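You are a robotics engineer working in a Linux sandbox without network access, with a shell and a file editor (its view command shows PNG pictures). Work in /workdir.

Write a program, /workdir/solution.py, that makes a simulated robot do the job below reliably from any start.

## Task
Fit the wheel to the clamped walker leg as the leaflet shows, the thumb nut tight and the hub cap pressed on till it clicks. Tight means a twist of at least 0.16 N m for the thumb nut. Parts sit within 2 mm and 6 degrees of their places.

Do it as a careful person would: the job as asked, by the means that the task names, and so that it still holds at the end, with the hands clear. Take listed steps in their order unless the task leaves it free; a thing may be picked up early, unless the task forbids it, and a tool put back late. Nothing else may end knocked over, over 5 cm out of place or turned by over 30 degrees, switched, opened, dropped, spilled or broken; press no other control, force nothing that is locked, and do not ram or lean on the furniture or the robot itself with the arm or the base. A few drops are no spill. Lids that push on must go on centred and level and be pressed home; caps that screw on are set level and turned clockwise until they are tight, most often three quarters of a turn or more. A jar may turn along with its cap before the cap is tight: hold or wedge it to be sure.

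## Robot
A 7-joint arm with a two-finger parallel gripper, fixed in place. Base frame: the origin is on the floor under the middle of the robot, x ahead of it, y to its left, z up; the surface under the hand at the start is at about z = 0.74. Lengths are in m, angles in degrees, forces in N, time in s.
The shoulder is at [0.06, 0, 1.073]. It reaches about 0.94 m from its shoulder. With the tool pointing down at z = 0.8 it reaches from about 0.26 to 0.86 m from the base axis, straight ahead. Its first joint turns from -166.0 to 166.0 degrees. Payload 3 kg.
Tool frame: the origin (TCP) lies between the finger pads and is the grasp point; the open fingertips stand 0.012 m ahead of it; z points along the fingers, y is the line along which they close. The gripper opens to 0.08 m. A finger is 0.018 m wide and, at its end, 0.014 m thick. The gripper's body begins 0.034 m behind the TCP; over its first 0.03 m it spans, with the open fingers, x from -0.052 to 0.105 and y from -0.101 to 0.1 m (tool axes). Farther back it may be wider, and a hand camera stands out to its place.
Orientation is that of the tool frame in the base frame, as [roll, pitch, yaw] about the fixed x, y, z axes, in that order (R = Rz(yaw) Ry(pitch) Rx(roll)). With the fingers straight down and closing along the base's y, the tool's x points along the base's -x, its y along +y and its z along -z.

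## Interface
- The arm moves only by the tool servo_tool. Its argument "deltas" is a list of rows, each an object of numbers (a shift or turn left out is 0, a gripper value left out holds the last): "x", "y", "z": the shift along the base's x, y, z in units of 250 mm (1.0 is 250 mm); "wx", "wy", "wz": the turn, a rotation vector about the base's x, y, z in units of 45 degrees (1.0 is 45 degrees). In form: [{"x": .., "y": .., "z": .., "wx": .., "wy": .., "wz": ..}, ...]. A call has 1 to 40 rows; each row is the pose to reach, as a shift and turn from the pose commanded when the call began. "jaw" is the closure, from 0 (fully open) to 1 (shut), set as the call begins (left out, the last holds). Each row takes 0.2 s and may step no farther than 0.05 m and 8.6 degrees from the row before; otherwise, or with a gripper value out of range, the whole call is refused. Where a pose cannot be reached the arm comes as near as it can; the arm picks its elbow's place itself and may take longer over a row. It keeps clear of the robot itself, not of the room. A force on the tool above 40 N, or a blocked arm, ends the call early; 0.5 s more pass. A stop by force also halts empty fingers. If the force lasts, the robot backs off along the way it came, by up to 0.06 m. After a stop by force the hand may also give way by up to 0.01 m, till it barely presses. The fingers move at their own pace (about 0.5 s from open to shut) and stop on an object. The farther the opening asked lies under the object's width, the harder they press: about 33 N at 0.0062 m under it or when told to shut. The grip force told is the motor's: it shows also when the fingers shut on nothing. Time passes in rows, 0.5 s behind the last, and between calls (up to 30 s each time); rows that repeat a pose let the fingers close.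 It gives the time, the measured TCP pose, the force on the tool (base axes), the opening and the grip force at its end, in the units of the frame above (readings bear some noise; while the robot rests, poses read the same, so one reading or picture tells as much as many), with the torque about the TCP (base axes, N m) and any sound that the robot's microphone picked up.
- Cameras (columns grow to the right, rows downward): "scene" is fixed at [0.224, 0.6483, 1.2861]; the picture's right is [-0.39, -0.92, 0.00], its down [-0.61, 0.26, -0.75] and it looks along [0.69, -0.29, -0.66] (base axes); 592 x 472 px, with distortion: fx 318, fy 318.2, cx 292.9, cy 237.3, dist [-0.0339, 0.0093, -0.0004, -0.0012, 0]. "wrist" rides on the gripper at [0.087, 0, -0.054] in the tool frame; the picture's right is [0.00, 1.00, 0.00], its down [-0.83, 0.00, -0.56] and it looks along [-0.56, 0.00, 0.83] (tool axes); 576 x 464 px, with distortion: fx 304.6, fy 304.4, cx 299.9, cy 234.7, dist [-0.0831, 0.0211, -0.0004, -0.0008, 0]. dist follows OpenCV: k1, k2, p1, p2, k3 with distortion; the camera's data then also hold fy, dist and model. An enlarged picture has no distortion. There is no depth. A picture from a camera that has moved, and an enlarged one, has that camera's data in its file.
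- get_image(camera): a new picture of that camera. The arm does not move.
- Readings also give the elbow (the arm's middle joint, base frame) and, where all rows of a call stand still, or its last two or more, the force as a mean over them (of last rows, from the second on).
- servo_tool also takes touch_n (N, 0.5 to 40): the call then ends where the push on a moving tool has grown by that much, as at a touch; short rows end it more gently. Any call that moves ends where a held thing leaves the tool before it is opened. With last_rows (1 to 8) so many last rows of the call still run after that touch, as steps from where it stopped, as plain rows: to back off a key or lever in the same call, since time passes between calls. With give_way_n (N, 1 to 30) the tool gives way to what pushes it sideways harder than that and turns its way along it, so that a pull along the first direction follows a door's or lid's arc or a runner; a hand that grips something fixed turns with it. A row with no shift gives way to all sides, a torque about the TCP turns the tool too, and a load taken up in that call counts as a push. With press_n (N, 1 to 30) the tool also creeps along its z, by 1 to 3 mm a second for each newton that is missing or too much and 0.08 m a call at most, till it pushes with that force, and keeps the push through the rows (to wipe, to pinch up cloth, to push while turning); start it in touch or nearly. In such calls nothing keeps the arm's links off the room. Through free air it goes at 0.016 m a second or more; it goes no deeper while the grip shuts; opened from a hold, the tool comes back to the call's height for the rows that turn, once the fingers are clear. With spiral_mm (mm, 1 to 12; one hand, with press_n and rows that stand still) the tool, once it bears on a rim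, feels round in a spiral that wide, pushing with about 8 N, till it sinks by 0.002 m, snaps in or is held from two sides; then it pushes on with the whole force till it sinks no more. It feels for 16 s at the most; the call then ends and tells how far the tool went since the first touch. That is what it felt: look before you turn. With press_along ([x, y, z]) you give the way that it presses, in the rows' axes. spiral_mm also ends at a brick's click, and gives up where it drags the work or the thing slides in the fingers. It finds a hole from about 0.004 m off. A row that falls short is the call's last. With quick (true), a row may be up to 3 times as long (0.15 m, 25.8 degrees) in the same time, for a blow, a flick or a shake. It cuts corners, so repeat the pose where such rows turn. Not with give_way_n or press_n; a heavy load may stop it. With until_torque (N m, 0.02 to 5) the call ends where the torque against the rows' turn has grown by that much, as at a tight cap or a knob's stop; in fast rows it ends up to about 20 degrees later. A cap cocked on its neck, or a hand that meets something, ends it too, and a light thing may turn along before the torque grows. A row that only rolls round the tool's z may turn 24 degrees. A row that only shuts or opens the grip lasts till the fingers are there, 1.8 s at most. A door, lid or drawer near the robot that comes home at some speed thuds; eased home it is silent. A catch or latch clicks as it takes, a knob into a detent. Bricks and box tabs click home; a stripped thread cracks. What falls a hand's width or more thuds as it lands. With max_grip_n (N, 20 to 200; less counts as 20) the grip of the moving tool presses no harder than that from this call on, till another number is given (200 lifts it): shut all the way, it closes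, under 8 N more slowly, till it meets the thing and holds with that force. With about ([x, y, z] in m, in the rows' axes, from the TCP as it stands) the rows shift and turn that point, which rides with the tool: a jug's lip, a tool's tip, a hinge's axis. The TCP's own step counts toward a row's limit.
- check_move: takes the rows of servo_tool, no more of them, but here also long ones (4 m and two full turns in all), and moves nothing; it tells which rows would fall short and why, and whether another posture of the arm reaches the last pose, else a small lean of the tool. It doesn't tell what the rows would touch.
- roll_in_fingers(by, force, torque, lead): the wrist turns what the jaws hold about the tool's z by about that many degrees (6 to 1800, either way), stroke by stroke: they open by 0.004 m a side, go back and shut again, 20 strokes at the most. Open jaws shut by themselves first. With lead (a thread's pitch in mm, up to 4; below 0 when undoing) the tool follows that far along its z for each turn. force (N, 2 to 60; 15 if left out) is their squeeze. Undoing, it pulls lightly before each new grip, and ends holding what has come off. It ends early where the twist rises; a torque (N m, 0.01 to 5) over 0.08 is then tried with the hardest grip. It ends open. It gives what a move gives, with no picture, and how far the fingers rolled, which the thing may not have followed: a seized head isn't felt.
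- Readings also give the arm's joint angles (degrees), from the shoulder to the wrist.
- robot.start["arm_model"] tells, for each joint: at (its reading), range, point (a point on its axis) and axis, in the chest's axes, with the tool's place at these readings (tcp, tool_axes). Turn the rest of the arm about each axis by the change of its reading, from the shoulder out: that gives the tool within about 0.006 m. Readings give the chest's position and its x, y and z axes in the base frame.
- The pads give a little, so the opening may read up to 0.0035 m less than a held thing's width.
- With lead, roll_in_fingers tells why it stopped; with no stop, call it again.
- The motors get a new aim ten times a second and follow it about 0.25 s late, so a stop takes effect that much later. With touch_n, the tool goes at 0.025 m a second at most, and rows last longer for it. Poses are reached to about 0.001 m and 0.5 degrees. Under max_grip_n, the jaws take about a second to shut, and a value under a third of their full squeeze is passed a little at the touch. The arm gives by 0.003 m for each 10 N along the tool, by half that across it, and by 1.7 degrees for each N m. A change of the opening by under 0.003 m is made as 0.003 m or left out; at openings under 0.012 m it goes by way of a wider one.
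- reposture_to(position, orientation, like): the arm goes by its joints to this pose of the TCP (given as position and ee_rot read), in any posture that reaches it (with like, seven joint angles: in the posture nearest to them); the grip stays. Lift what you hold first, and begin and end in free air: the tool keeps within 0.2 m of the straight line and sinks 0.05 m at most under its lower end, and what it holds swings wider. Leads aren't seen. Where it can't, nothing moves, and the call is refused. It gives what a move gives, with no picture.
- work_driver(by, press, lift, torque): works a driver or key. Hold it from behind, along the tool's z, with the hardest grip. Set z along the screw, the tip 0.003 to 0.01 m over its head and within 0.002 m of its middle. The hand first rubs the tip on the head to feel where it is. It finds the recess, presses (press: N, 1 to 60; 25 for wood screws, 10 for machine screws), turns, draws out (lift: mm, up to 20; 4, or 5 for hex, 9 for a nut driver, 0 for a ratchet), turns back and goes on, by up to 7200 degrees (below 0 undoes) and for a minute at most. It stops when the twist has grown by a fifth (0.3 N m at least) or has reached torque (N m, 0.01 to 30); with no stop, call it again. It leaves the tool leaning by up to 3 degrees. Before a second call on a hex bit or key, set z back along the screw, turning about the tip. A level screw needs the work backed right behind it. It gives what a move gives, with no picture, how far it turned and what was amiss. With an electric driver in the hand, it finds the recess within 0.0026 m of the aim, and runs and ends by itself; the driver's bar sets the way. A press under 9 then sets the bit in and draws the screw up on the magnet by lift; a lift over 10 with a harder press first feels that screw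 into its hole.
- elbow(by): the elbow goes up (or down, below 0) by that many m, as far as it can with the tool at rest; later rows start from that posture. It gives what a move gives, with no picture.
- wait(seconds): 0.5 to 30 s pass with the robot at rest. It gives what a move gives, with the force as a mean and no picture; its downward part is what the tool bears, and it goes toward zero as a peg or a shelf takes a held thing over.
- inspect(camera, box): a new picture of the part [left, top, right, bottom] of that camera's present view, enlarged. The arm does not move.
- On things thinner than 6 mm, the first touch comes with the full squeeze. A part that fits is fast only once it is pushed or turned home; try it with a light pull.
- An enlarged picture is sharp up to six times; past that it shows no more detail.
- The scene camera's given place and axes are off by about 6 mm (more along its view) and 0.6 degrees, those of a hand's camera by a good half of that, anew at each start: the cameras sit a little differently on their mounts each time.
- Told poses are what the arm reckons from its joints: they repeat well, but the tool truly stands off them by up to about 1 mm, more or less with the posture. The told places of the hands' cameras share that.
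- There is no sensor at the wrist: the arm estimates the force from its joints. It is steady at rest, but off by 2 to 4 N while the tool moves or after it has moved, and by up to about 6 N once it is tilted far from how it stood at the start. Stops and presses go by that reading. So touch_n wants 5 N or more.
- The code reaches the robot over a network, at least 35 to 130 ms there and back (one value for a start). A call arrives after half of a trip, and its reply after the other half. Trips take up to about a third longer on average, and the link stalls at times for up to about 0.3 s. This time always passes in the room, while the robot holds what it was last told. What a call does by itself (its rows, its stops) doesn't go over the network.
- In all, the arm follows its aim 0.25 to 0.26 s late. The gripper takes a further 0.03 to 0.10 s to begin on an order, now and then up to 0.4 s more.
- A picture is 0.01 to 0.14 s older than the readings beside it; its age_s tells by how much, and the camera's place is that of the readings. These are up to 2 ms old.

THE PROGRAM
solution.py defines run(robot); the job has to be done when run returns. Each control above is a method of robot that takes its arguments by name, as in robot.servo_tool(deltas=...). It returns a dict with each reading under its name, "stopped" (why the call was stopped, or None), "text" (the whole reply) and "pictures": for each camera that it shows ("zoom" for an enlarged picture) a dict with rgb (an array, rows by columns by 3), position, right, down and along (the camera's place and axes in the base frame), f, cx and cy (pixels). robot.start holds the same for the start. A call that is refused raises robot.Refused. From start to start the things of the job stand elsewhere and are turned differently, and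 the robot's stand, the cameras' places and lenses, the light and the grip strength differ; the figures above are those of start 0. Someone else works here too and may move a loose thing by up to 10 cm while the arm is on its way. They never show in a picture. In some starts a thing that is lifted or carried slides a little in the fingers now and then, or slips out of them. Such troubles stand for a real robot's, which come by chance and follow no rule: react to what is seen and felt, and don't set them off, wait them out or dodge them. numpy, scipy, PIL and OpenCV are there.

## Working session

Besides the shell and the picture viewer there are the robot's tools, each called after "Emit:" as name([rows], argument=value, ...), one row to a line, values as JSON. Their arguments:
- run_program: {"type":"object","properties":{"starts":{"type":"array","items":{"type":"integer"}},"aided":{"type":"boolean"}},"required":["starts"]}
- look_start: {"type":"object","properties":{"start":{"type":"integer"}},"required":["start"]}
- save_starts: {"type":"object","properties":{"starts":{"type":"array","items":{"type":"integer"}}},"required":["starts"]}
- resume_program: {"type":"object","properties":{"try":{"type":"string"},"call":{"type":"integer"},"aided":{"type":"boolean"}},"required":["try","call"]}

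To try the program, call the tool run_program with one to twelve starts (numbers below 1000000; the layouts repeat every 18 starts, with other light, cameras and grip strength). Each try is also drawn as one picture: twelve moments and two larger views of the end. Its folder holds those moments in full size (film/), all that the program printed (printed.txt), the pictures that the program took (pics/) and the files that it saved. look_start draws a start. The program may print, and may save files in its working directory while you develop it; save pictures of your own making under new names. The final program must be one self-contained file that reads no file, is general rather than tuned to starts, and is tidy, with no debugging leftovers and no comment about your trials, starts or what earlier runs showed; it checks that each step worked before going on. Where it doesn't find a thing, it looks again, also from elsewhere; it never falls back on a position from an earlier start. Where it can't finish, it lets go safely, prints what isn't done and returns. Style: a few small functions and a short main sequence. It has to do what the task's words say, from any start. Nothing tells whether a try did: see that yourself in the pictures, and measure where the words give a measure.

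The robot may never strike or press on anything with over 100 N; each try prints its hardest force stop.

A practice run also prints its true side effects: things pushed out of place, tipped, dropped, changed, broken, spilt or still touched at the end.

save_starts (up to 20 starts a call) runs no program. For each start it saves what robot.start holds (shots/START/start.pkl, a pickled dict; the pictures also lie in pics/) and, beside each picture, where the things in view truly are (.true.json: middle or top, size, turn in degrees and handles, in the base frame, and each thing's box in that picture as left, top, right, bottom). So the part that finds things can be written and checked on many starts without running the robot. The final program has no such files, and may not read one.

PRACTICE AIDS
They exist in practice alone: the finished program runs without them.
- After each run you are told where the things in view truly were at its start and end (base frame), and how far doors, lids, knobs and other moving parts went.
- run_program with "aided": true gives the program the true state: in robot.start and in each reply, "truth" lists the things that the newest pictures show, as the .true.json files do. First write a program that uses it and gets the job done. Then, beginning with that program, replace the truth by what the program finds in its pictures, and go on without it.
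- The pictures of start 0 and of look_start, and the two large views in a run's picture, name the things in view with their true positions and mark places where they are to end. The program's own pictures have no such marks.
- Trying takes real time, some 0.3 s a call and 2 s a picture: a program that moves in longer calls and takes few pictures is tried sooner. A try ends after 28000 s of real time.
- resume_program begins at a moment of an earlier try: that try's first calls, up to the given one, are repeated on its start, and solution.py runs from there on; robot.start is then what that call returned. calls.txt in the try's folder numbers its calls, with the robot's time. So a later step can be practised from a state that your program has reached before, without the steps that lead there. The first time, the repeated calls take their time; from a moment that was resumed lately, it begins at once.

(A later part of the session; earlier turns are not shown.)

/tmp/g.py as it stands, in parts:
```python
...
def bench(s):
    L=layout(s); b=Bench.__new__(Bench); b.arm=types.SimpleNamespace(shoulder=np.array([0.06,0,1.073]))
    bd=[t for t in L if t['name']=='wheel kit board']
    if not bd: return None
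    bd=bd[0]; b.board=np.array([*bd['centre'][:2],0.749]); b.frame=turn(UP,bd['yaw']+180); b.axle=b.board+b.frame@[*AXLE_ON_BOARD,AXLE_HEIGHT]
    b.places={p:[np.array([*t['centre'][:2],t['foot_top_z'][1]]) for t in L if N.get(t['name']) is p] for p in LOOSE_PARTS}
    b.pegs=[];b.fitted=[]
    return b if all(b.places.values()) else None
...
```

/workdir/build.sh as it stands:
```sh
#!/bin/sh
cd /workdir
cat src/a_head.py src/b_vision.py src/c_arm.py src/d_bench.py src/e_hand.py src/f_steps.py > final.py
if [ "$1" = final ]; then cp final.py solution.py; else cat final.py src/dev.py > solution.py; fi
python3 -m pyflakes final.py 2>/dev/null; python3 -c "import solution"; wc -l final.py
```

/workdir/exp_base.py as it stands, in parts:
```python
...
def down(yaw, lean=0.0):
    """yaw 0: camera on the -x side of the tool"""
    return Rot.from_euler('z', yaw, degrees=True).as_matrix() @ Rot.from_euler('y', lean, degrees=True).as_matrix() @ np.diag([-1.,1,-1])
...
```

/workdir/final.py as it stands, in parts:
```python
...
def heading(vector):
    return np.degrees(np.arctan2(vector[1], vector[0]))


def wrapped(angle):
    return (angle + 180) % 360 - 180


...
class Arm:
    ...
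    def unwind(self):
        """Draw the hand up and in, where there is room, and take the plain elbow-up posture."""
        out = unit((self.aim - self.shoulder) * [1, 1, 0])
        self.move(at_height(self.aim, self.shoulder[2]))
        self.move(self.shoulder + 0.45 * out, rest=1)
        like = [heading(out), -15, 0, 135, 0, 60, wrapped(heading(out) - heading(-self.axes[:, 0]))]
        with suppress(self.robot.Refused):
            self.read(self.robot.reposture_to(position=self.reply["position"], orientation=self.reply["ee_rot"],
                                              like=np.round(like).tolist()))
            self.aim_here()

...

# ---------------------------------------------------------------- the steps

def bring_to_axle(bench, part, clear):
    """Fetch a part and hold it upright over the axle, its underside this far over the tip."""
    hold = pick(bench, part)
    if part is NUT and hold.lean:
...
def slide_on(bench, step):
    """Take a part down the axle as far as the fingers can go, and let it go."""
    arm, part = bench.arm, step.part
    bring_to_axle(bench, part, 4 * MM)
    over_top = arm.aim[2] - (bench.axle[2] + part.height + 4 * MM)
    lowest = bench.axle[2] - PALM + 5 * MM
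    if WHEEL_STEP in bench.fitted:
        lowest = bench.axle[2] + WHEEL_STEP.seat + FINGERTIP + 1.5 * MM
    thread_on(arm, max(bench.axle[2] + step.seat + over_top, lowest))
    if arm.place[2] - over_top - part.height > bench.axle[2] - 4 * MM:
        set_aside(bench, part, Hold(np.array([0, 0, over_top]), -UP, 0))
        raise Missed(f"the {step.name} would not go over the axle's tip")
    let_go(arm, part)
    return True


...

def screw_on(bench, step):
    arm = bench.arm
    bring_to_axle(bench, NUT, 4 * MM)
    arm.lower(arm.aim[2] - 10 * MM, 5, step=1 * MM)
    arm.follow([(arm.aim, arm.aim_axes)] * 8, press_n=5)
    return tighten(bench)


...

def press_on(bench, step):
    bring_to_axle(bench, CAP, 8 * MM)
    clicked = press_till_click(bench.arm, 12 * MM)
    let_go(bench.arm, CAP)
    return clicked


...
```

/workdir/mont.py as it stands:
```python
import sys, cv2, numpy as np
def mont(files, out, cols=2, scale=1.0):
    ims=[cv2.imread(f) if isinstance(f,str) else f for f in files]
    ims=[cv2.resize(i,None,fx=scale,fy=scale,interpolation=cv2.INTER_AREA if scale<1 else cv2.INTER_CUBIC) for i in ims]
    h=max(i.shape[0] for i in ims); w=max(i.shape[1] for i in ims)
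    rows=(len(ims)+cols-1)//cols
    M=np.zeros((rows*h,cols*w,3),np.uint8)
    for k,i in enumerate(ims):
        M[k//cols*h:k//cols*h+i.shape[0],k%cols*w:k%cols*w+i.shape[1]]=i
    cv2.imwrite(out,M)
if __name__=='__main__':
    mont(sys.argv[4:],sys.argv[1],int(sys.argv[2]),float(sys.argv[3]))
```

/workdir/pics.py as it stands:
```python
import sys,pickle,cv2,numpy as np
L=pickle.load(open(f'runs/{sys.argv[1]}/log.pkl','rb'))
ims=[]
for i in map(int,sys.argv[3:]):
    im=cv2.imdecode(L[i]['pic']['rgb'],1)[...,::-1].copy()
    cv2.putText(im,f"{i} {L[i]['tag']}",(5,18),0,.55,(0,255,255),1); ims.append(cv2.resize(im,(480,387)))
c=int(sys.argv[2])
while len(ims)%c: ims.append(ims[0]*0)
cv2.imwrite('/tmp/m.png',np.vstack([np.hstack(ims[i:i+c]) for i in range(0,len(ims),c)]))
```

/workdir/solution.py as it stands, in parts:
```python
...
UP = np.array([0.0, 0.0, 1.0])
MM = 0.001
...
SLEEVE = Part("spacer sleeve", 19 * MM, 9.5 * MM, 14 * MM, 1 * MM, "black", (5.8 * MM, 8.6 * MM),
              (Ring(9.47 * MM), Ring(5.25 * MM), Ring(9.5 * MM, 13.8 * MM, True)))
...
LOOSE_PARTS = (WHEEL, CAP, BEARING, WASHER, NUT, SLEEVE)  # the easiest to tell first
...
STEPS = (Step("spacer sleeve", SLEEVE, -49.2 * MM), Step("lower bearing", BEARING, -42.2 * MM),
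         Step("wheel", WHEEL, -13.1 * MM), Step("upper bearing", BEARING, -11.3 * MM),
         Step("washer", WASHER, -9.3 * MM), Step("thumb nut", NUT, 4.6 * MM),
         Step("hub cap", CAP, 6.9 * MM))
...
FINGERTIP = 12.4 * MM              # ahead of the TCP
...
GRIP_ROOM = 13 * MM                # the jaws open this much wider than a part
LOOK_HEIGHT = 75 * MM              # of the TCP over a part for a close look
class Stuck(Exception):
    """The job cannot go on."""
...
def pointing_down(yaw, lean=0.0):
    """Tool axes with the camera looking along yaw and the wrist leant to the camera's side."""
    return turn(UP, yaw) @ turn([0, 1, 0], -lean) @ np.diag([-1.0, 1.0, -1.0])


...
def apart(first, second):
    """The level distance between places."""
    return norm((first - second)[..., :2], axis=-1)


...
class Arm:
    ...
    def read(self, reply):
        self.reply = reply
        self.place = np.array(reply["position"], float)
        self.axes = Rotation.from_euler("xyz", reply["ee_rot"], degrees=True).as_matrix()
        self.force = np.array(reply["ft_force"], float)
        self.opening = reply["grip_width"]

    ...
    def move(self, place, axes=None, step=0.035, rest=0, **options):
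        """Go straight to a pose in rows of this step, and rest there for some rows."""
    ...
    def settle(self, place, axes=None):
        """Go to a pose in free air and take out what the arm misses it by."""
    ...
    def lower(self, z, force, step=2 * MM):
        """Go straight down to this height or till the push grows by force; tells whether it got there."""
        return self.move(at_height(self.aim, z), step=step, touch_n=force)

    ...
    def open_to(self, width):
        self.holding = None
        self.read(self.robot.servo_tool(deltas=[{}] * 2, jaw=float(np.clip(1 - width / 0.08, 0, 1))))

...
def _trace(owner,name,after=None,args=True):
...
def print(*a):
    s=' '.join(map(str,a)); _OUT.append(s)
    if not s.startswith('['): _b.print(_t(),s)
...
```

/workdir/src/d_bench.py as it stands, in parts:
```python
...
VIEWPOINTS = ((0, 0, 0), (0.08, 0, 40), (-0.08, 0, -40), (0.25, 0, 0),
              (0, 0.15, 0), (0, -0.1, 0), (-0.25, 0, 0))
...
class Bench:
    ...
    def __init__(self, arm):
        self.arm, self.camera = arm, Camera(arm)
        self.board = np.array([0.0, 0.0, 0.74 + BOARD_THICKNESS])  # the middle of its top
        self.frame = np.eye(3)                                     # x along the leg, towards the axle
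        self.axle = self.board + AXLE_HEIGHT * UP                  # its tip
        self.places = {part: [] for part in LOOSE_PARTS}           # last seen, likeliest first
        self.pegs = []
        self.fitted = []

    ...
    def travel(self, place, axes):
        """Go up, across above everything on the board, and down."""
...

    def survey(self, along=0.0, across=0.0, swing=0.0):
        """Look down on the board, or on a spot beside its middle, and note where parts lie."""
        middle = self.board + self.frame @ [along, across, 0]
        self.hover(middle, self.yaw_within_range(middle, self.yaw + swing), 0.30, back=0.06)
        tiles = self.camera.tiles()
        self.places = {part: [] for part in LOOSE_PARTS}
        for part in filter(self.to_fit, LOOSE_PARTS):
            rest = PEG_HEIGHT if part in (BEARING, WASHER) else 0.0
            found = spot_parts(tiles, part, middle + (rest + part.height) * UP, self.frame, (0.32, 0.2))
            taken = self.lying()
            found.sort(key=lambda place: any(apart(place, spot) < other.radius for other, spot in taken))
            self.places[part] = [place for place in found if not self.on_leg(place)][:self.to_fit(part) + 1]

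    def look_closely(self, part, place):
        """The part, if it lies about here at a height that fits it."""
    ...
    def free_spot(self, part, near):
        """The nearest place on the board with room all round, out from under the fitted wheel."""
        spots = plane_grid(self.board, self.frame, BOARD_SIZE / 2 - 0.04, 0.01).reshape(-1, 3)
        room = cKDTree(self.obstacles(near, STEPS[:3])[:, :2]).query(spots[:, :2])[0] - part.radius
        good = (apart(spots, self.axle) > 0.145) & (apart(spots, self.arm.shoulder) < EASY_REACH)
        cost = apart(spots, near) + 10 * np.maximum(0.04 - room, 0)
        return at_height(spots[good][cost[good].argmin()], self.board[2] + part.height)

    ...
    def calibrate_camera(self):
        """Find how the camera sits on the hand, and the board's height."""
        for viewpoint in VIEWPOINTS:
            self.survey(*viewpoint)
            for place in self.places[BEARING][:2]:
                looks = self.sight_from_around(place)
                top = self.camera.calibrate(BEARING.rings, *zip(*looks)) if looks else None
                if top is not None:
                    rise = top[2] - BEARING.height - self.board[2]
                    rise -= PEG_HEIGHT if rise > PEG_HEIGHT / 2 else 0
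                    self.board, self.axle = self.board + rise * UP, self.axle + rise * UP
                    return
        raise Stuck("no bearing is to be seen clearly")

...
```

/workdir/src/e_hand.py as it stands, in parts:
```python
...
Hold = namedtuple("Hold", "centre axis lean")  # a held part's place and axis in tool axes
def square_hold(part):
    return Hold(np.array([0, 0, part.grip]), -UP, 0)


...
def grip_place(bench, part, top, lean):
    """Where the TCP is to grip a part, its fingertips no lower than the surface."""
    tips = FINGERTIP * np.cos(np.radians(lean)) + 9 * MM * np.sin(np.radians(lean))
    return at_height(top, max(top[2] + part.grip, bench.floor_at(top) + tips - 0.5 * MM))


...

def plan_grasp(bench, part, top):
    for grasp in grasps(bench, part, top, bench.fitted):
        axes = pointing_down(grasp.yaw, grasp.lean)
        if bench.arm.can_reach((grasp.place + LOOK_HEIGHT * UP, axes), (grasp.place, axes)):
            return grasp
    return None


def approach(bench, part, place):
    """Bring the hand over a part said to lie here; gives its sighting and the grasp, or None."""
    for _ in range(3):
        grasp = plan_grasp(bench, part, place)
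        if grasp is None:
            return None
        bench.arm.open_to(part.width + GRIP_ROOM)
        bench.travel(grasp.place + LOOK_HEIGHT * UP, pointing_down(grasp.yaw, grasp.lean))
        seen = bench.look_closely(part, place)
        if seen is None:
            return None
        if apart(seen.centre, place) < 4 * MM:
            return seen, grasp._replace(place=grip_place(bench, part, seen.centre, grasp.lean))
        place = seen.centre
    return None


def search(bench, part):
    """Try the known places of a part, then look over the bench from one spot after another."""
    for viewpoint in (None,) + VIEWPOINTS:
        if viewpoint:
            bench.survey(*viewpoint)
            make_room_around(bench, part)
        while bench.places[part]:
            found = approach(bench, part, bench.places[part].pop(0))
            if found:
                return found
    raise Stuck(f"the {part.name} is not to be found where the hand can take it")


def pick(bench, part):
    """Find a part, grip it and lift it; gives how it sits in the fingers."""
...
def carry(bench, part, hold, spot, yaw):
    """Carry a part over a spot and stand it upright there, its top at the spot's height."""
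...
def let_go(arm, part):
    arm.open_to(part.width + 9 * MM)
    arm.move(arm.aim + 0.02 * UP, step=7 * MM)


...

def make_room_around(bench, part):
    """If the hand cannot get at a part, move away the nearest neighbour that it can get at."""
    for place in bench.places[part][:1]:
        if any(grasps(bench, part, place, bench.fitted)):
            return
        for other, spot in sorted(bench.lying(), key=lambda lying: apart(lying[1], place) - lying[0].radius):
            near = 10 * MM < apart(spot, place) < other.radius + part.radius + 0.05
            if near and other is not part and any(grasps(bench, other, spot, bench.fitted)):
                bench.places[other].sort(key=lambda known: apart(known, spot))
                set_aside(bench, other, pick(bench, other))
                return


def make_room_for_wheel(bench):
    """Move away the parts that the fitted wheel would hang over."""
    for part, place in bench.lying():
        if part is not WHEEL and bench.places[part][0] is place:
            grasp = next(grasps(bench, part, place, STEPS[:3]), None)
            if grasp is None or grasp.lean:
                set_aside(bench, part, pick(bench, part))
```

```bash
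cd /workdir && python3 - <<'E'
import re
def sub(f,a,b,n=1):
    s=open(f).read(); assert s.count(a)>=1,(f,a); open(f,'w').write(s.replace(a,b,n))
H='src/e_hand.py'; B='src/d_bench.py'
s=open(H).read()
s=s[:s.index('def make_room_around')]+s[s.index('def make_room_for_wheel'):]
open(H,'w').write(s)
sub(H,'''            bench.survey(*viewpoint)
            make_room_around(bench, part)
''','''            bench.survey(viewpoint, LOOSE_PARTS if viewpoint is VIEWPOINTS[0] else (part,))
''')
sub(B,'''    def survey(self, along=0.0, across=0.0, swing=0.0):
        """Look down on the board, or on a spot beside its middle, and note where parts lie."""
''','''    def survey(self, viewpoint=VIEWPOINTS[0], parts=LOOSE_PARTS):
        """Look down on the board, or on a spot beside its middle, and note where these parts lie."""
        along, across, swing = viewpoint
''')
sub(B,'''        self.places = {part: [] for part in LOOSE_PARTS}
        for part in filter(self.to_fit, LOOSE_PARTS):''','''        self.places.update({part: [] for part in parts})
        for part in filter(self.to_fit, parts):''')
sub(B,'self.survey(*viewpoint)','self.survey(viewpoint)')
sub(H,'''def approach(bench, part, place):
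    """Bring the hand over a part said to lie here; gives its sighting and the grasp, or None."""
    for _ in range(3):
        grasp = plan_grasp(bench, part, place)
        if grasp is None:
            return None
        bench.arm.open_to(part.width + GRIP_ROOM)
        bench.travel(grasp.place + LOOK_HEIGHT * UP, pointing_down(grasp.yaw, grasp.lean))
        seen = bench.look_closely(part, place)
        if seen is None:
            return None
        if apart(seen.centre, place) < 4 * MM:
            return seen, grasp._replace(place=grip_place(bench, part, seen.centre, grasp.lean))
        place = seen.centre
    return None
''','''def drag_clear(bench, part, top, touch):
    """Draw a part that the open hand cannot get at into the clear, under the shut fingertips."""
    arm = bench.arm
    way = (bench.free_spot(part, top) - top) * [1, 1, 0]
    arm.open_to(0)
    arm.settle(touch + 5 * MM * UP)
    arm.lower(touch[2] - 8 * MM, 5, step=1 * MM)
    arm.move(arm.aim + way, step=3 * MM, press_n=4)
    arm.move(arm.place + 0.02 * UP, step=7 * MM)
    return top + way


def approach(bench, part, place):
    """Bring the hand over a part said to lie here; gives its sighting and the grasp, or None."""
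    from_above = part._replace(width=-GRIP_ROOM, grip=FINGERTIP + 3 * MM)
    for _ in range(5):
        grasp = plan_grasp(bench, part, place)
        pose = grasp or plan_grasp(bench, from_above, place)
        if pose is None:
            return None
        bench.arm.open_to(part.width + GRIP_ROOM)
        bench.travel(pose.place + LOOK_HEIGHT * UP, pointing_down(pose.yaw, pose.lean))
        seen = bench.look_closely(part, place)
        if seen is None:
            return None
        if apart(seen.centre, place) > 4 * MM:
            place = seen.centre
        elif grasp:
            return seen, grasp._replace(place=grip_place(bench, part, seen.centre, grasp.lean))
        else:
            place = drag_clear(bench, part, seen.centre, seen.centre + from_above.grip * UP)
    return None
''')
E
./build.sh; cat >> solution.py <<'E'
_trace(_G,'drag_clear',lambda b,*a:f'{b.arm.place} {b.arm.force}')
def do_step(bench, step, _d=do_step):
    if step is STEPS[0]:
        c=min([((0.615,0.44),(0.556,0.345)),((0.565,0.44),(0.497,0.369)),((0.615,0.54),(0.55,0.526)),((0.515,0.44),(0.455,0.354))],key=lambda e:norm(bench.axle[:2]-e[0]))[1]
        h=pick(bench,SLEEVE); spot=np.array([*c,bench.board[2]+0.014+0.02])
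        carry(bench,SLEEVE,h,spot,bench.yaw); let_go(bench.arm,SLEEVE); bench.survey()
    if step is STEPS[1]: raise Stuck('enough')
    _d(bench, step)
E
```

```text
1075 final.py
```

Emit:
run_program(starts=[7,10,12])

```text
start 7: the program ran to its end; ended at 154 s after 89 calls; force stops 0; side effects: none; picture: runs/026_start7/film.png
truly, at the start (base frame, m): spacer sleeve middle [0.489, 0.441, 0.756], turned -110.0 degrees; wheel bearing middle [0.405, 0.22, 0.759], turned -90.0 degrees; walker wheel middle [0.415, 0.565, 0.766], turned -34.0 degrees; wheel bearing middle [0.48, 0.22, 0.759], turned -90.0 degrees; brass washer middle [0.405, 0.295, 0.758], turned -90.0 degrees; thumb nut middle [0.411, 0.342, 0.755], turned -177.0 degrees; hub cap middle [0.487, 0.335, 0.757], turned -56.0 degrees; clamped walker leg middle [0.565, 0.333, 0.806], turned -90.0 degrees; wheel kit board middle [0.48, 0.42, 0.75], turned -90.0 degrees
truly, at the end (base frame, m): spacer sleeve middle [0.565, 0.44, 0.808], turned -112.0 degrees; wheel bearing middle [0.405, 0.22, 0.759], turned -90.0 degrees; walker wheel middle [0.415, 0.565, 0.766], turned -34.0 degrees; wheel bearing middle [0.48, 0.22, 0.759], turned -90.0 degrees; brass washer middle [0.405, 0.295, 0.758], turned -90.0 degrees; thumb nut middle [0.411, 0.342, 0.755], turned -177.0 degrees; hub cap middle [0.451, 0.286, 0.757], turned -45.0 degrees; clamped walker leg middle [0.565, 0.333, 0.806], turned -90.0 degrees; wheel kit board middle [0.48, 0.42, 0.75], turned -90.0 degrees; walker wheel leaflet middle [0.84, 0.403, 0.873], turned -87.0 degrees
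[ 150.5] Stopped: enough. Not fitted: lower bearing, wheel, upper bearing, washer, thumb nut, hub cap.
[ 153.6] pictures 32 cpu 65.5 wall 157

start 10: the program ran to its end; ended at 179 s after 101 calls; force stops 0; side effects: none; picture: runs/026_start10/film.png
truly, at the start (base frame, m): spacer sleeve middle [0.391, 0.424, 0.756], turned 100.0 degrees; wheel bearing middle [0.355, 0.22, 0.759], turned -90.0 degrees; walker wheel middle [0.42, 0.622, 0.766], turned -109.0 degrees; wheel bearing middle [0.43, 0.22, 0.759], turned -90.0 degrees; brass washer middle [0.355, 0.295, 0.758], turned -90.0 degrees; thumb nut middle [0.402, 0.475, 0.755], turned 85.0 degrees; hub cap middle [0.425, 0.32, 0.757], turned -90.0 degrees; wheel kit board middle [0.43, 0.42, 0.75], turned -90.0 degrees; clamped walker leg middle [0.515, 0.332, 0.806], turned -90.0 degrees
truly, at the end (base frame, m): spacer sleeve middle [0.515, 0.44, 0.808], turned 111.0 degrees; wheel bearing middle [0.355, 0.22, 0.759], turned -90.0 degrees; walker wheel middle [0.42, 0.622, 0.766], turned -109.0 degrees; wheel bearing middle [0.43, 0.22, 0.759], turned -90.0 degrees; brass washer middle [0.355, 0.295, 0.758], turned -90.0 degrees; thumb nut middle [0.402, 0.475, 0.755], turned 85.0 degrees; hub cap middle [0.425, 0.32, 0.757], turned -90.0 degrees; clamped walker leg middle [0.515, 0.333, 0.806], turned -90.0 degrees; wheel kit board middle [0.43, 0.42, 0.75], turned -90.0 degrees; walker wheel leaflet middle [0.75, 0.497, 0.873], turned -92.0 degrees
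[ 175.8] Stopped: enough. Not fitted: lower bearing, wheel, upper bearing, washer, thumb nut, hub cap.
[ 179.2] pictures 32 cpu 65.0 wall 167

start 12: the program ran to its end; ended at 236 s after 146 calls; force stops 0; side effects: none; picture: runs/026_start12/film.png
truly, at the start (base frame, m): spacer sleeve middle [0.53, 0.58, 0.756], turned -91.0 degrees; wheel bearing middle [0.455, 0.32, 0.759], turned -90.0 degrees; walker wheel middle [0.457, 0.693, 0.766], turned 6.0 degrees; wheel bearing middle [0.53, 0.32, 0.759], turned -90.0 degrees; brass washer middle [0.455, 0.395, 0.758], turned -90.0 degrees; thumb nut middle [0.472, 0.456, 0.755], turned 77.0 degrees; hub cap middle [0.527, 0.499, 0.757], turned 73.0 degrees; wheel kit board middle [0.53, 0.52, 0.75], turned -90.0 degrees; clamped walker leg middle [0.615, 0.433, 0.806], turned -90.0 degrees
truly, at the end (base frame, m): spacer sleeve middle [0.53, 0.536, 0.758], turned -119.0 degrees; wheel bearing middle [0.455, 0.32, 0.759], turned -90.0 degrees; walker wheel middle [0.457, 0.693, 0.766], turned 6.0 degrees; wheel bearing middle [0.53, 0.32, 0.759], turned -90.0 degrees; brass washer middle [0.455, 0.395, 0.758], turned -90.0 degrees; thumb nut middle [0.472, 0.456, 0.755], turned 77.0 degrees; hub cap middle [0.527, 0.499, 0.757], turned 73.0 degrees; wheel kit board middle [0.53, 0.52, 0.75], turned -90.0 degrees; clamped walker leg middle [0.615, 0.433, 0.806], turned -90.0 degrees; walker wheel leaflet middle [0.846, 0.632, 0.873], turned -82.0 degrees
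[ 233.4] Stopped: the spacer sleeve is not to be found where the hand can take it. Not fitted: spacer sleeve, lower bearing, wheel, upper bearing, washer, thumb nut, hub cap.
[ 236.1] pictures 75 cpu 104.5 wall 235
```

```bash
cd /workdir && for s in 7 10 12; do grep "drag_clear\|plan_grasp\|set_aside\|survey\|Another\|look_cl\| ! " runs/026_start$s/trace.txt | sed 's/wheel \[\[[^]]*\]\]; //; s/bearing \[\[.*thumb nut/.. nut/' | cut -c1-190 | sed -n 5,20p; echo; done
```

```text
[ 100.7] survey  -> None hub cap [[0.452, 0.285]]; .. nut [[0.412, 0.342], [0.405, 0.296]]; spacer sleeve [[0.498, 0.368]]
[ 100.7] plan_grasp  spacer sleeve [0.4977 0.3682 0.7635] -> G([0.4977 0.3682 0.7645] yaw -0 lean 16) 
[ 124.1] look_closely  spacer sleeve [0.4977 0.3682 0.7635] -> S([0.4967 0.3694 0.763 ] tilt 0.4 q0.58) 

[ 111.4] survey  -> None hub cap [[0.425, 0.321]]; .. nut [[0.402, 0.476], [0.354, 0.297]]; spacer sleeve [[0.455, 0.355]]
[ 111.4] plan_grasp  spacer sleeve [0.4546 0.3547 0.764 ] -> G([0.4546 0.3547 0.765 ] yaw -0 lean 16) 
[ 134.3] look_closely  spacer sleeve [0.4546 0.3547 0.764 ] -> S([0.4546 0.3547 0.7643] tilt 0.2 q0.62) 
[ 153.4]    ! stopped in row 5: touch [0.5155 0.441  0.8787] [ 0.8 -1.6  1.1] 0.017
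[ 157.4]    ! stopped in row 5: touch [0.5156 0.4408 0.8785] [ 0.2 -1.8  1.2] 0.017
[ 162.4]    ! stopped in row 5: touch [0.5154 0.4412 0.8784] [ 0.3 -1.5  0.6] 0.017

[ 108.8] survey  -> None hub cap [[0.526, 0.5]]; .. nut [[0.472, 0.456], [0.454, 0.397]]; spacer sleeve [[0.55, 0.525]]
[ 108.8] plan_grasp  spacer sleeve [0.5497 0.5253 0.7642] -> None 
[ 108.8] plan_grasp  spacer sleeve [0.5497 0.5253 0.7642] -> G([0.5497 0.5253 0.7796] yaw -0 lean 0) 
[ 132.1] look_closely  spacer sleeve [0.5497 0.5253 0.7642] -> S([0.5498 0.526  0.7638] tilt 0.3 q0.69) 
[ 139.0]    ! stopped in row 13: touch [0.5495 0.5254 0.7752] [-0.2  0.2  1.7] 0.0
[ 147.2] drag_clear  spacer sleeve [0.5498 0.526  0.7638] [0.5498 0.526  0.7792] -> [0.4699 0.5587 0.7638] [0.4703 0.5586 0.769 ] [-0.4  1.   1.4]
[ 147.2] plan_grasp  spacer sleeve [0.4699 0.5587 0.7638] -> G([0.4699 0.5587 0.7648] yaw -0 lean 0) 
[ 153.6]    NOT SEEN spacer sleeve look_closely:spacer sleeve pic 30
[ 153.6] look_closely  spacer sleeve [0.4699 0.5587 0.7638] -> None 
[ 157.2] survey  0 0 0 wheel hub cap bearing washer thumb nut spacer sleeve -> None hub cap [[0.526, 0.5]]; .. nut [[0.471, 0.457], [0.454, 0.397]]
[ 176.5] survey  0.0800 0 40 spacer sleeve -> None hub cap [[0.526, 0.5]]; .. nut [[0.471, 0.457], [0.454, 0.397]]
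[ 184.1] survey  -0.0800 0 -40 spacer sleeve -> None hub cap [[0.526, 0.5]]; .. nut [[0.471, 0.457], [0.454, 0.397]]
[ 190.9] survey  0.2500 0 0 spacer sleeve -> None hub cap [[0.526, 0.5]]; .. nut [[0.471, 0.457], [0.454, 0.397]]
[ 196.9] survey  0 0.1500 0 spacer sleeve -> None hub cap [[0.526, 0.5]]; .. nut [[0.471, 0.457], [0.454, 0.397]]
[ 203.7] survey  0 -0.1000 0 spacer sleeve -> None hub cap [[0.526, 0.5]]; .. nut [[0.471, 0.457], [0.454, 0.397]]; spacer sleeve [[0.659, 0.336]]
[ 203.7] plan_grasp  spacer sleeve [0.6593 0.3363 0.7642] -> None 
```

```bash
cd /workdir && python3 - <<'E'
H='src/e_hand.py'
s=open(H).read(); o=open('src_v1/e_hand.py').read()
s=s[:s.index('def drag_clear')]+o[o.index('def approach'):o.index('def search')]+s[s.index('def search'):]
open(H,'w').write(s)
E
./build.sh; diff src_v1/e_hand.py src/e_hand.py; awk 'length>110 {print FILENAME": "FNR": "length}' src/[a-f]_*.py; python3 pics.py 026_start12 2 29 30; grep -n "seen\|thread_on\|measure" runs/026_start10/trace.txt | tail -5 | cut -c1-170
```

```text
1058 final.py
6a7,10
> def square_hold(part):
>     return Hold(np.array([0, 0, part.grip]), -UP, 0)
> 
> 
69c73
<             bench.survey(*viewpoint)
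---
>             bench.survey(viewpoint, LOOSE_PARTS if viewpoint is VIEWPOINTS[0] else (part,))
117a122,123
>     if apart(arm.place, place) > 3 * MM:
>         raise Stuck(f"the arm cannot bring the {part.name} to its place")
130,131c136,137
<     grasp = next((grasp for grasp in grasps(bench, part, spot, bench.fitted) if grasp.lean >= hold.lean), None)
<     carry(bench, part, hold, spot + 0.025 * UP, grasp.yaw if grasp else bench.yaw)
---
>     yaws = (grasp.yaw for grasp in grasps(bench, part, spot, bench.fitted) if grasp.lean >= hold.lean)
>     carry(bench, part, hold, spot + 0.025 * UP, next(yaws, bench.yaw))
src/c_arm.py: 74: 112
9:[  98.6] measure_hold  spacer sleeve H([-0.1 -0.   0.8] ax [0.1 0. ] lean 0) -> H([-0.1  0.   0.1] ax [0.1 0. ] lean 0) 
13:[ 148.0]    seen S([0.5138 0.4405 0.914 ] tilt 0.6 q0.48) pic 30
14:[ 148.0] measure_hold  spacer sleeve H([ 0.6 -0.   1.4] ax [-16.3   0.1] lean 16) -> H([0.6 0.  0.7] ax [-16.3   0.1] lean 16) 
18:[ 170.6] thread_on  0.8360 -> True [0.5145 0.4408 0.8359] [ 0.1 -0.9 -0.1]
19:[ 175.8]    seen S([0.5159 0.4404 0.8152] tilt 0.5 q0.76) pic 31
```

View /tmp/m.png

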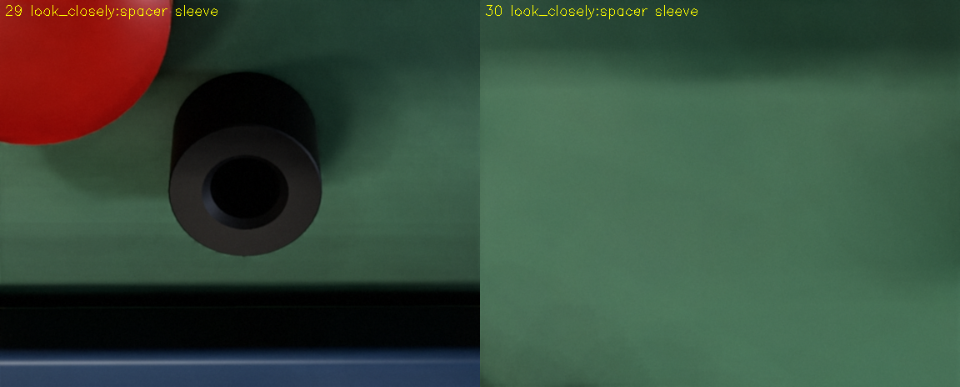

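```bash
cd /workdir && python3 - <<'E'
def sub(f,a,b,n=1):
    s=open(f).read(); assert s.count(a)>=1,(f,a); open(f,'w').write(s.replace(a,b,n))
C='src/c_arm.py'; S='src/f_steps.py'; H='src/e_hand.py'; B='src/d_bench.py'
sub(C,'''        like = [heading(out), -15, 0, 135, 0, 60, wrapped(heading(out) - heading(-self.axes[:, 0]))]
        with suppress(self.robot.Refused):
            self.read(self.robot.reposture_to(position=self.reply["position"], orientation=self.reply["ee_rot"],
                                              like=np.round(like).tolist()))
''','''        plain = [heading(out), -15, 0, 135, 0, 60, wrapped(heading(out) - heading(-self.axes[:, 0]))]
        with suppress(self.robot.Refused):
            self.read(self.robot.reposture_to(position=self.place.tolist(), orientation=self.reply["ee_rot"],
                                              like=np.round(plain).tolist()))
''')
sub(H,'''def square_hold(part):
    return Hold(np.array([0, 0, part.grip]), -UP, 0)
''','''def square_hold(depth):
    """The hold of a part that sits straight in the fingers, its top this far ahead of the TCP."""
    return Hold(np.array([0, 0, depth]), -UP, 0)
''')
sub(S,'Hold(np.array([0, 0, over_top]), -UP, 0)','square_hold(over_top)')
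sub(S,'square_hold(part)','square_hold(part.grip)')
sub(S,'''# ---------------------------------------------------------------- the steps

''','''# ---------------------------------------------------------------- the steps
# Each part has a way to put it on and a way to drive it home. Both tell whether
# it proved as fast as it has to be: the nut by its twist, the cap by its click.

''')
sub(S,'''def screw_on(bench, step):
''','''def screw_on(bench, step):
    """Set the nut level on the thread with a light push and screw it down."""
''')
sub(S,'''def press_on(bench, step):
''','''def press_on(bench, step):
    """Set the cap on the nut, centred and level, and press it till it clicks."""
''')
sub(H,'''def plan_grasp(bench, part, top):
''','''def plan_grasp(bench, part, top):
    """The best grasp that the arm can reach, or None."""
''')
E
./build.sh final; awk 'length>110 {print FILENAME": "FNR": "length}' final.py; cmp final.py solution.py; rm -rf src_v2; cp -r src src_v2; python3 - <<'E'
import ast,re
s=open('/workdir/solution.py').read(); t=ast.parse(s)
names=[n.name for n in ast.walk(t) if isinstance(n,(ast.FunctionDef,ast.ClassDef))]+[x.id for n in t.body if isinstance(n,ast.Assign) for x in n.targets if isinstance(x,ast.Name)]+[a.asname or a.name for n in t.body if isinstance(n,(ast.Import,ast.ImportFrom)) for a in n.names]
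print('unused:',[n for n in names if len(re.findall(r'\b'+n+r'\b',s))<2])
print('longest:',sorted(((n.end_lineno-n.lineno+1,n.name) for n in ast.walk(t) if isinstance(n,ast.FunctionDef)),reverse=True)[:5])
print(re.findall(r'.*(?:open\(|truth|pickle|start \d|trial|debug).*',s))
E
tail -52 solution.py
```

```text
1064 final.py
unused: ['run']
longest: [(24, 'calibrate'), (21, 'board_outline'), (20, 'ring_edges'), (20, 'fit_rings'), (20, 'find_board')]
[]
    bench.arm.open_to(13 * MM)
    bench.arm.settle(bench.axle + (step.seat + height + FINGERTIP + 8 * MM) * UP, pointing_down(bench.yaw))
    return press_till_click(bench.arm, 10 * MM)


def do_step(bench, step):
    """Put a part on, and work it home till it is seen on its seat and proved fast."""
    put_on, drive_home = {NUT: (screw_on, screw_home), CAP: (press_on, press_home)}.get(
        step.part, (slide_on, push_home))
    height = None
    for _ in range(8):
        try:
            if step is WHEEL_STEP and height is None:
                make_room_for_wheel(bench)
            fast = put_on(bench, step) if height is None else drive_home(bench, step, height)
        except Missed as trouble:
            print(f"Another attempt is needed: {trouble}.")
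            fast = step.part not in FASTENERS
        height = bench.height_on_axle(step)
        if height is None:
            bench.survey()
        elif fast and abs(height) < SEAT_TOLERANCE:
            bench.fitted.append(step)
            return
    raise Stuck(f"the {step.name} would not go home")


def withdraw(bench):
    """Leave what is still held on the axle or on the board, and take the hand clear."""
    arm, part = bench.arm, bench.arm.holding
    with suppress(Missed, arm.robot.Refused):
        if part and apart(arm.place, bench.axle) < AXLE_RADIUS and arm.place[2] < bench.axle[2] + part.height:
            let_go(arm, part)
        elif part:
            set_aside(bench, part, square_hold(part.grip))
    arm.move(at_height(arm.aim, max(arm.aim[2], bench.travel_height + 0.08)), step=0.025)


def run(robot):
    bench = Bench(Arm(robot))
    try:
        bench.find_board()
        bench.calibrate_camera()
        bench.find_axle()
        bench.survey()
        for step in STEPS:
            do_step(bench, step)
        print("The wheel is fitted, the thumb nut is tight and the hub cap has clicked on.")
    except (Stuck, robot.Refused) as trouble:
        undone = [step.name for step in STEPS if step not in bench.fitted]
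        print(f"Stopped: {trouble}. Not fitted: {', '.join(undone)}.")
    withdraw(bench)
```

Emit:
run_program(starts=[3006,3007,3008,3009,3010,3011,3012,3013,3014,3015,3016,3017])

```text
start 3006: the program ran to its end; ended at 555 s after 271 calls; force stops 0; side effects: none; picture: runs/027_start3006/film.png
truly, at the start (base frame, m): spacer sleeve middle [0.529, 0.388, 0.756], turned 49.0 degrees; wheel bearing middle [0.455, 0.22, 0.759], turned -90.0 degrees; walker wheel middle [0.522, 0.63, 0.766], turned -5.0 degrees; wheel bearing middle [0.53, 0.22, 0.759], turned -90.0 degrees; brass washer middle [0.455, 0.295, 0.758], turned -90.0 degrees; thumb nut middle [0.518, 0.502, 0.755], turned 47.0 degrees; hub cap middle [0.525, 0.32, 0.757], turned -90.0 degrees; wheel kit board middle [0.53, 0.42, 0.75], turned -90.0 degrees; clamped walker leg middle [0.615, 0.332, 0.806], turned -90.0 degrees
truly, at the end (base frame, m): walker wheel middle [0.615, 0.441, 0.834], turned -5.0 degrees; hub cap middle [0.615, 0.44, 0.868], turned -90.0 degrees; clamped walker leg middle [0.615, 0.332, 0.806], turned -90.0 degrees; wheel kit board middle [0.53, 0.42, 0.75], turned -90.0 degrees; walker wheel leaflet middle [0.896, 0.491, 0.873], turned -77.0 degrees
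The wheel is fitted, the thumb nut is tight and the hub cap has clicked on.

start 3007: the program ran to its end; ended at 494 s after 234 calls; force stops 0; side effects: none; picture: runs/027_start3007/film.png
truly, at the start (base frame, m): spacer sleeve middle [0.332, 0.473, 0.756], turned -135.0 degrees; wheel bearing middle [0.355, 0.27, 0.759], turned -90.0 degrees; walker wheel middle [0.394, 0.659, 0.766], turned 139.0 degrees; wheel bearing middle [0.43, 0.27, 0.759], turned -90.0 degrees; brass washer middle [0.355, 0.345, 0.758], turned -90.0 degrees; thumb nut middle [0.4, 0.452, 0.755], turned 137.0 degrees; hub cap middle [0.425, 0.37, 0.757], turned -90.0 degrees
truly, at the end (base frame, m): walker wheel middle [0.515, 0.49, 0.834], turned 140.0 degrees; hub cap middle [0.515, 0.49, 0.868], turned -104.0 degrees; clamped walker leg middle [0.515, 0.383, 0.806], turned -90.0 degrees; wheel kit board middle [0.43, 0.47, 0.75], turned -90.0 degrees; walker wheel leaflet middle [0.814, 0.375, 0.873], turned -80.0 degrees
The wheel is fitted, the thumb nut is tight and the hub cap has clicked on.

start 3008: the program ran to its end; ended at 502 s after 231 calls; force stops 0; side effects: none; picture: runs/027_start3008/film.png
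truly, at the start (base frame, m): spacer sleeve middle [0.44, 0.47, 0.756], turned -131.0 degrees; wheel bearing middle [0.405, 0.22, 0.759], turned -90.0 degrees; walker wheel middle [0.411, 0.609, 0.766], turned -162.0 degrees; wheel bearing middle [0.48, 0.22, 0.759], turned -90.0 degrees; brass washer middle [0.405, 0.295, 0.758], turned -90.0 degrees; thumb nut middle [0.379, 0.369, 0.755], turned 142.0 degrees; hub cap middle [0.441, 0.392, 0.757], turned -162.0 degrees; wheel kit board middle [0.48, 0.42, 0.75], turned -90.0 degrees; clamped walker leg middle [0.565, 0.332, 0.806], turned -90.0 degrees
truly, at the end (base frame, m): walker wheel middle [0.565, 0.441, 0.834], turned -165.0 degrees; hub cap middle [0.565, 0.44, 0.868], turned -162.0 degrees; clamped walker leg middle [0.565, 0.333, 0.806], turned -90.0 degrees; wheel kit board middle [0.48, 0.42, 0.75], turned -90.0 degrees; walker wheel leaflet middle [0.835, 0.415, 0.873], turned -97.0 degrees
The wheel is fitted, the thumb nut is tight and the hub cap has clicked on.

start 3009: the program ran to its end; ended at 546 s after 259 calls; force stops 0; side effects: none; picture: runs/027_start3009/film.png
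truly, at the start (base frame, m): spacer sleeve middle [0.45, 0.546, 0.756], turned -179.0 degrees; wheel bearing middle [0.355, 0.37, 0.759], turned -90.0 degrees; walker wheel middle [0.329, 0.746, 0.766], turned 160.0 degrees; wheel bearing middle [0.43, 0.37, 0.759], turned -90.0 degrees; brass washer middle [0.355, 0.445, 0.758], turned -90.0 degrees; thumb nut middle [0.385, 0.529, 0.755], turned -63.0 degrees; hub cap middle [0.427, 0.617, 0.757], turned 128.0 degrees; clamped walker leg middle [0.515, 0.482, 0.806], turned -90.0 degrees; wheel kit board middle [0.43, 0.57, 0.75], turned -90.0 degrees; day cup middle [0.51, 0.176, 0.755], turned -90.0 degrees; day cup middle [0.58, 0.197, 0.755], turned -90.0 degrees; day cup middle [0.51, 0.103, 0.755], turned -90.0 degrees
truly, at the end (base frame, m): walker wheel middle [0.515, 0.59, 0.834], turned 140.0 degrees; hub cap middle [0.515, 0.59, 0.868], turned 128.0 degrees; clamped walker leg middle [0.515, 0.483, 0.806], turned -90.0 degrees; wheel kit board middle [0.43, 0.57, 0.75], turned -90.0 degrees; walker wheel leaflet middle [0.796, 0.493, 0.873], turned -89.0 degrees
The wheel is fitted, the thumb nut is tight and the hub cap has clicked on.

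start 3010: the program ran to its end; ended at 605 s after 304 calls; force stops 0; side effects: none; picture: runs/027_start3010/film.png
truly, at the start (base frame, m): spacer sleeve middle [0.439, 0.433, 0.756], turned 121.0 degrees; wheel bearing middle [0.455, 0.27, 0.759], turned -90.0 degrees; walker wheel middle [0.469, 0.597, 0.766], turned -86.0 degrees; wheel bearing middle [0.53, 0.27, 0.759], turned -90.0 degrees; brass washer middle [0.455, 0.345, 0.758], turned -90.0 degrees; thumb nut middle [0.497, 0.396, 0.755], turned -108.0 degrees; hub cap middle [0.542, 0.477, 0.757], turned 2.0 degrees; day cup middle [0.61, 0.076, 0.755], turned -90.0 degrees; day cup middle [0.61, 0.003, 0.755], turned -90.0 degrees; day cup middle [0.61, -0.07, 0.755], turned -90.0 degrees; day cup middle [0.68, 0.097, 0.755], turned -90.0 degrees
truly, at the end (base frame, m): walker wheel middle [0.616, 0.491, 0.834], turned -86.0 degrees; hub cap middle [0.615, 0.49, 0.868], turned 2.0 degrees; clamped walker leg middle [0.615, 0.383, 0.806], turned -90.0 degrees; wheel kit board middle [0.53, 0.47, 0.75], turned -90.0 degrees; walker wheel leaflet middle [0.848, 0.477, 0.873], turned -81.0 degrees
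Another attempt is needed: the spacer sleeve is not in the fingers.
The wheel is fitted, the thumb nut is tight and the hub cap has clicked on.

start 3011: the program ran to its end; ended at 597 s after 289 calls; force stops 0; side effects: none; picture: runs/027_start3011/film.png
truly, at the start (base frame, m): spacer sleeve middle [0.665, -0.137, 0.756], turned -133.0 degrees; wheel bearing middle [0.477, -0.237, 0.759], turned -135.0 degrees; walker wheel middle [0.801, 0.03, 0.766], turned -81.0 degrees; wheel bearing middle [0.53, -0.29, 0.759], turned -135.0 degrees; brass washer middle [0.53, -0.184, 0.758], turned -135.0 degrees; thumb nut middle [0.591, -0.146, 0.755], turned 163.0 degrees; hub cap middle [0.714, -0.12, 0.757], turned 129.0 degrees; wheel kit board middle [0.672, -0.148, 0.75], turned -135.0 degrees
truly, at the end (base frame, m): walker wheel middle [0.746, -0.195, 0.834], turned -81.0 degrees; hub cap middle [0.746, -0.195, 0.868], turned 126.0 degrees; clamped walker leg middle [0.67, -0.271, 0.806], turned -135.0 degrees; wheel kit board middle [0.672, -0.149, 0.75], turned -135.0 degrees; walker wheel leaflet middle [0.836, -0.465, 0.873], turned -128.0 degrees
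Another attempt is needed: the thumb nut is not in the fingers.
The wheel is fitted, the thumb nut is tight and the hub cap has clicked on.

start 3012: the program ran to its end; ended at 577 s after 304 calls; force stops 0; side effects: none; picture: runs/027_start3012/film.png
truly, at the start (base frame, m): spacer sleeve middle [0.38, 0.449, 0.756], turned -17.0 degrees; wheel bearing middle [0.405, 0.22, 0.759], turned -90.0 degrees; walker wheel middle [0.505, 0.608, 0.766], turned -136.0 degrees; wheel bearing middle [0.48, 0.22, 0.759], turned -90.0 degrees; brass washer middle [0.405, 0.295, 0.758], turned -90.0 degrees; thumb nut middle [0.444, 0.409, 0.755], turned 132.0 degrees; hub cap middle [0.47, 0.476, 0.757], turned 133.0 degrees; day cup middle [0.56, 0.026, 0.755], turned -90.0 degrees; day cup middle [0.63, 0.047, 0.755], turned -90.0 degrees; day cup middle [0.56, -0.047, 0.755], turned -90.0 degrees; day cup middle [0.63, -0.025, 0.755], turned -90.0 degrees; timer battery middle [0.71, 0.033, 0.769], turned -90.0 degrees; timer battery middle [0.71, -0.013, 0.769], turned -90.0 degrees; day cup middle [0.56, -0.12, 0.755], turned -90.0 degrees; day cup middle [0.63, -0.097, 0.755], turned -90.0 degrees; battery block middle [0.71, 0.01, 0.749], turned -90.0 degrees
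truly, at the end (base frame, m): walker wheel middle [0.565, 0.44, 0.834], turned -140.0 degrees; hub cap middle [0.565, 0.44, 0.868], turned 133.0 degrees; clamped walker leg middle [0.565, 0.333, 0.806], turned -90.0 degrees; wheel kit board middle [0.48, 0.42, 0.75], turned -90.0 degrees; walker wheel leaflet middle [0.811, 0.35, 0.873], turned -74.0 degrees
The wheel is fitted, the thumb nut is tight and the hub cap has clicked on.

start 3013: the program ran to its end; ended at 548 s after 277 calls; force stops 0; side effects: none; picture: runs/027_start3013/film.png
truly, at the start (base frame, m): spacer sleeve middle [0.489, 0.441, 0.756], turned -110.0 degrees; wheel bearing middle [0.405, 0.22, 0.759], turned -90.0 degrees; walker wheel middle [0.415, 0.565, 0.766], turned -34.0 degrees; wheel bearing middle [0.48, 0.22, 0.759], turned -90.0 degrees; brass washer middle [0.405, 0.295, 0.758], turned -90.0 degrees; thumb nut middle [0.411, 0.342, 0.755], turned -177.0 degrees; hub cap middle [0.487, 0.335, 0.757], turned -56.0 degrees; clamped walker leg middle [0.565, 0.332, 0.806], turned -90.0 degrees; wheel kit board middle [0.48, 0.42, 0.75], turned -90.0 degrees
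truly, at the end (base frame, m): walker wheel middle [0.565, 0.441, 0.834], turned -34.0 degrees; hub cap middle [0.565, 0.44, 0.868], turned -57.0 degrees; clamped walker leg middle [0.565, 0.333, 0.806], turned -90.0 degrees; wheel kit board middle [0.48, 0.42, 0.75], turned -90.0 degrees; walker wheel leaflet middle [0.84, 0.402, 0.873], turned -87.0 degrees
The wheel is fitted, the thumb nut is tight and the hub cap has clicked on.

start 3014: the program ran to its end; ended at 565 s after 277 calls; force stops 0; side effects: none; picture: runs/027_start3014/film.png
truly, at the start (base frame, m): spacer sleeve middle [0.392, 0.336, 0.756], turned 55.0 degrees; wheel bearing middle [0.405, 0.17, 0.759], turned -90.0 degrees; walker wheel middle [0.372, 0.545, 0.766], turned 62.0 degrees; wheel bearing middle [0.48, 0.17, 0.759], turned -90.0 degrees; brass washer middle [0.405, 0.245, 0.758], turned -90.0 degrees; thumb nut middle [0.454, 0.331, 0.755], turned 130.0 degrees; hub cap middle [0.468, 0.423, 0.757], turned 66.0 degrees
truly, at the end (base frame, m): walker wheel middle [0.566, 0.391, 0.834], turned 61.0 degrees; hub cap middle [0.565, 0.39, 0.868], turned 56.0 degrees; clamped walker leg middle [0.565, 0.283, 0.806], turned -90.0 degrees; wheel kit board middle [0.48, 0.37, 0.75], turned -90.0 degrees; walker wheel leaflet middle [0.852, 0.333, 0.873], turned -105.0 degrees
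The wheel is fitted, the thumb nut is tight and the hub cap has clicked on.

start 3015: the program ran to its end; ended at 528 s after 270 calls; force stops 0; side effects: none; picture: runs/027_start3015/film.png
truly, at the start (base frame, m): spacer sleeve middle [0.433, 0.449, 0.756], turned -169.0 degrees; wheel bearing middle [0.555, 0.23, 0.759], turned -45.0 degrees; walker wheel middle [0.385, 0.562, 0.766], turned -67.0 degrees; wheel bearing middle [0.608, 0.283, 0.759], turned -45.0 degrees; brass washer middle [0.502, 0.283, 0.758], turned -45.0 degrees; thumb nut middle [0.426, 0.319, 0.755], turned 61.0 degrees; hub cap middle [0.489, 0.413, 0.757], turned -76.0 degrees; wheel kit board middle [0.467, 0.424, 0.75], turned -45.0 degrees; clamped walker leg middle [0.589, 0.422, 0.806], turned -45.0 degrees
truly, at the end (base frame, m): walker wheel middle [0.513, 0.499, 0.834], turned -67.0 degrees; hub cap middle [0.512, 0.498, 0.868], turned -77.0 degrees; clamped walker leg middle [0.588, 0.422, 0.806], turned -45.0 degrees; wheel kit board middle [0.467, 0.424, 0.75], turned -45.0 degrees; walker wheel leaflet middle [0.698, 0.681, 0.873], turned -39.0 degrees
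The wheel is fitted, the thumb nut is tight and the hub cap has clicked on.

start 3016: the program ran to its end; ended at 550 s after 263 calls; force stops 0; side effects: none; picture: runs/027_start3016/film.png
truly, at the start (base frame, m): spacer sleeve middle [0.391, 0.424, 0.756], turned 100.0 degrees; wheel bearing middle [0.355, 0.22, 0.759], turned -90.0 degrees; walker wheel middle [0.42, 0.622, 0.766], turned -109.0 degrees; wheel bearing middle [0.43, 0.22, 0.759], turned -90.0 degrees; brass washer middle [0.355, 0.295, 0.758], turned -90.0 degrees; thumb nut middle [0.402, 0.475, 0.755], turned 85.0 degrees; hub cap middle [0.425, 0.32, 0.757], turned -90.0 degrees; wheel kit board middle [0.43, 0.42, 0.75], turned -90.0 degrees
truly, at the end (base frame, m): walker wheel middle [0.515, 0.441, 0.834], turned -109.0 degrees; hub cap middle [0.515, 0.44, 0.868], turned -90.0 degrees; clamped walker leg middle [0.515, 0.333, 0.806], turned -90.0 degrees; wheel kit board middle [0.43, 0.42, 0.75], turned -90.0 degrees; walker wheel leaflet middle [0.749, 0.498, 0.873], turned -92.0 degrees
The wheel is fitted, the thumb nut is tight and the hub cap has clicked on.

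start 3017: the program ran to its end; ended at 527 s after 274 calls; force stops 0; side effects: none; picture: runs/027_start3017/film.png
truly, at the start (base frame, m): spacer sleeve middle [0.58, 0.423, 0.756], turned 142.0 degrees; wheel bearing middle [0.505, 0.22, 0.759], turned -90.0 degrees; walker wheel middle [0.483, 0.528, 0.766], turned 178.0 degrees; wheel bearing middle [0.58, 0.22, 0.759], turned -90.0 degrees; brass washer middle [0.505, 0.295, 0.758], turned -90.0 degrees; thumb nut middle [0.505, 0.427, 0.755], turned 54.0 degrees; hub cap middle [0.575, 0.32, 0.757], turned -90.0 degrees
truly, at the end (base frame, m): walker wheel middle [0.666, 0.44, 0.834], turned 177.0 degrees; hub cap middle [0.665, 0.44, 0.868], turned -90.0 degrees; clamped walker leg middle [0.665, 0.332, 0.806], turned -90.0 degrees; wheel kit board middle [0.58, 0.42, 0.75], turned -90.0 degrees; walker wheel leaflet middle [0.947, 0.436, 0.873], turned -109.0 degrees
The wheel is fitted, the thumb nut is tight and the hub cap has clicked on.
```

```bash
cd /workdir && python3 - <<'E'
import glob,cv2,numpy as np
from mont import mont
ims=[]
for s in range(3006,3018):
    z=sorted(glob.glob(f'runs/027_start{s}/pics/*_zoom.png'))
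    row=[]
    for f in (z[-4],z[-1]):
        im=cv2.resize(cv2.imread(f),(240,194),interpolation=cv2.INTER_AREA); cv2.putText(im,str(s),(4,16),0,.5,(0,255,255),1); row.append(im)
    ims.append(np.hstack(row))
mont(ims,'/tmp/m.png',3)
E
for s in 3010 3011; do echo $s; ls runs/027_start$s/pics/*.png | sed 's/.*\///; s/_zoom.png//' | tr '\n' ' '; echo; done; sed -n 44,60p runs/027_start3010/calls.txt | tr '\n' ';'
```

```text
3010
000_scene.png 000_wrist.png 002_wrist.png 005 006 007 008 009 010 013 016 021 026 031 036 038 041 043 044 045 046 047 048 054 064 067 069 070 071 072 073 074 080 088 099 105 113 139 144 154 167 177 188 193 201 211 224 229 237 245 251 258 312 317 324 339 
3011
000_scene.png 000_wrist.png 002_wrist.png 005 006 007 008 009 010 013 016 021 026 031 036 038 041 043 044 045 046 047 048 054 063 074 080 089 099 105 113 126 134 145 151 159 167 183 188 197 208 214 224 227 229 230 231 232 233 234 239 247 299 304 311 326 
44 83.8 s servo_tool;45 85.2 s servo_tool;46 85.2 s inspect;47 87.1 s servo_tool;48 89.0 s servo_tool;49 90.8 s servo_tool;50 92.2 s servo_tool;51 93.9 s servo_tool;52 95.1 s servo_tool;53 97.0 s servo_tool;54 97.1 s inspect;55 99.9 s servo_tool;56 100.0 s inspect;57 103.7 s servo_tool;58 103.8 s inspect;59 103.8 s inspect;60 103.9 s inspect;
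```

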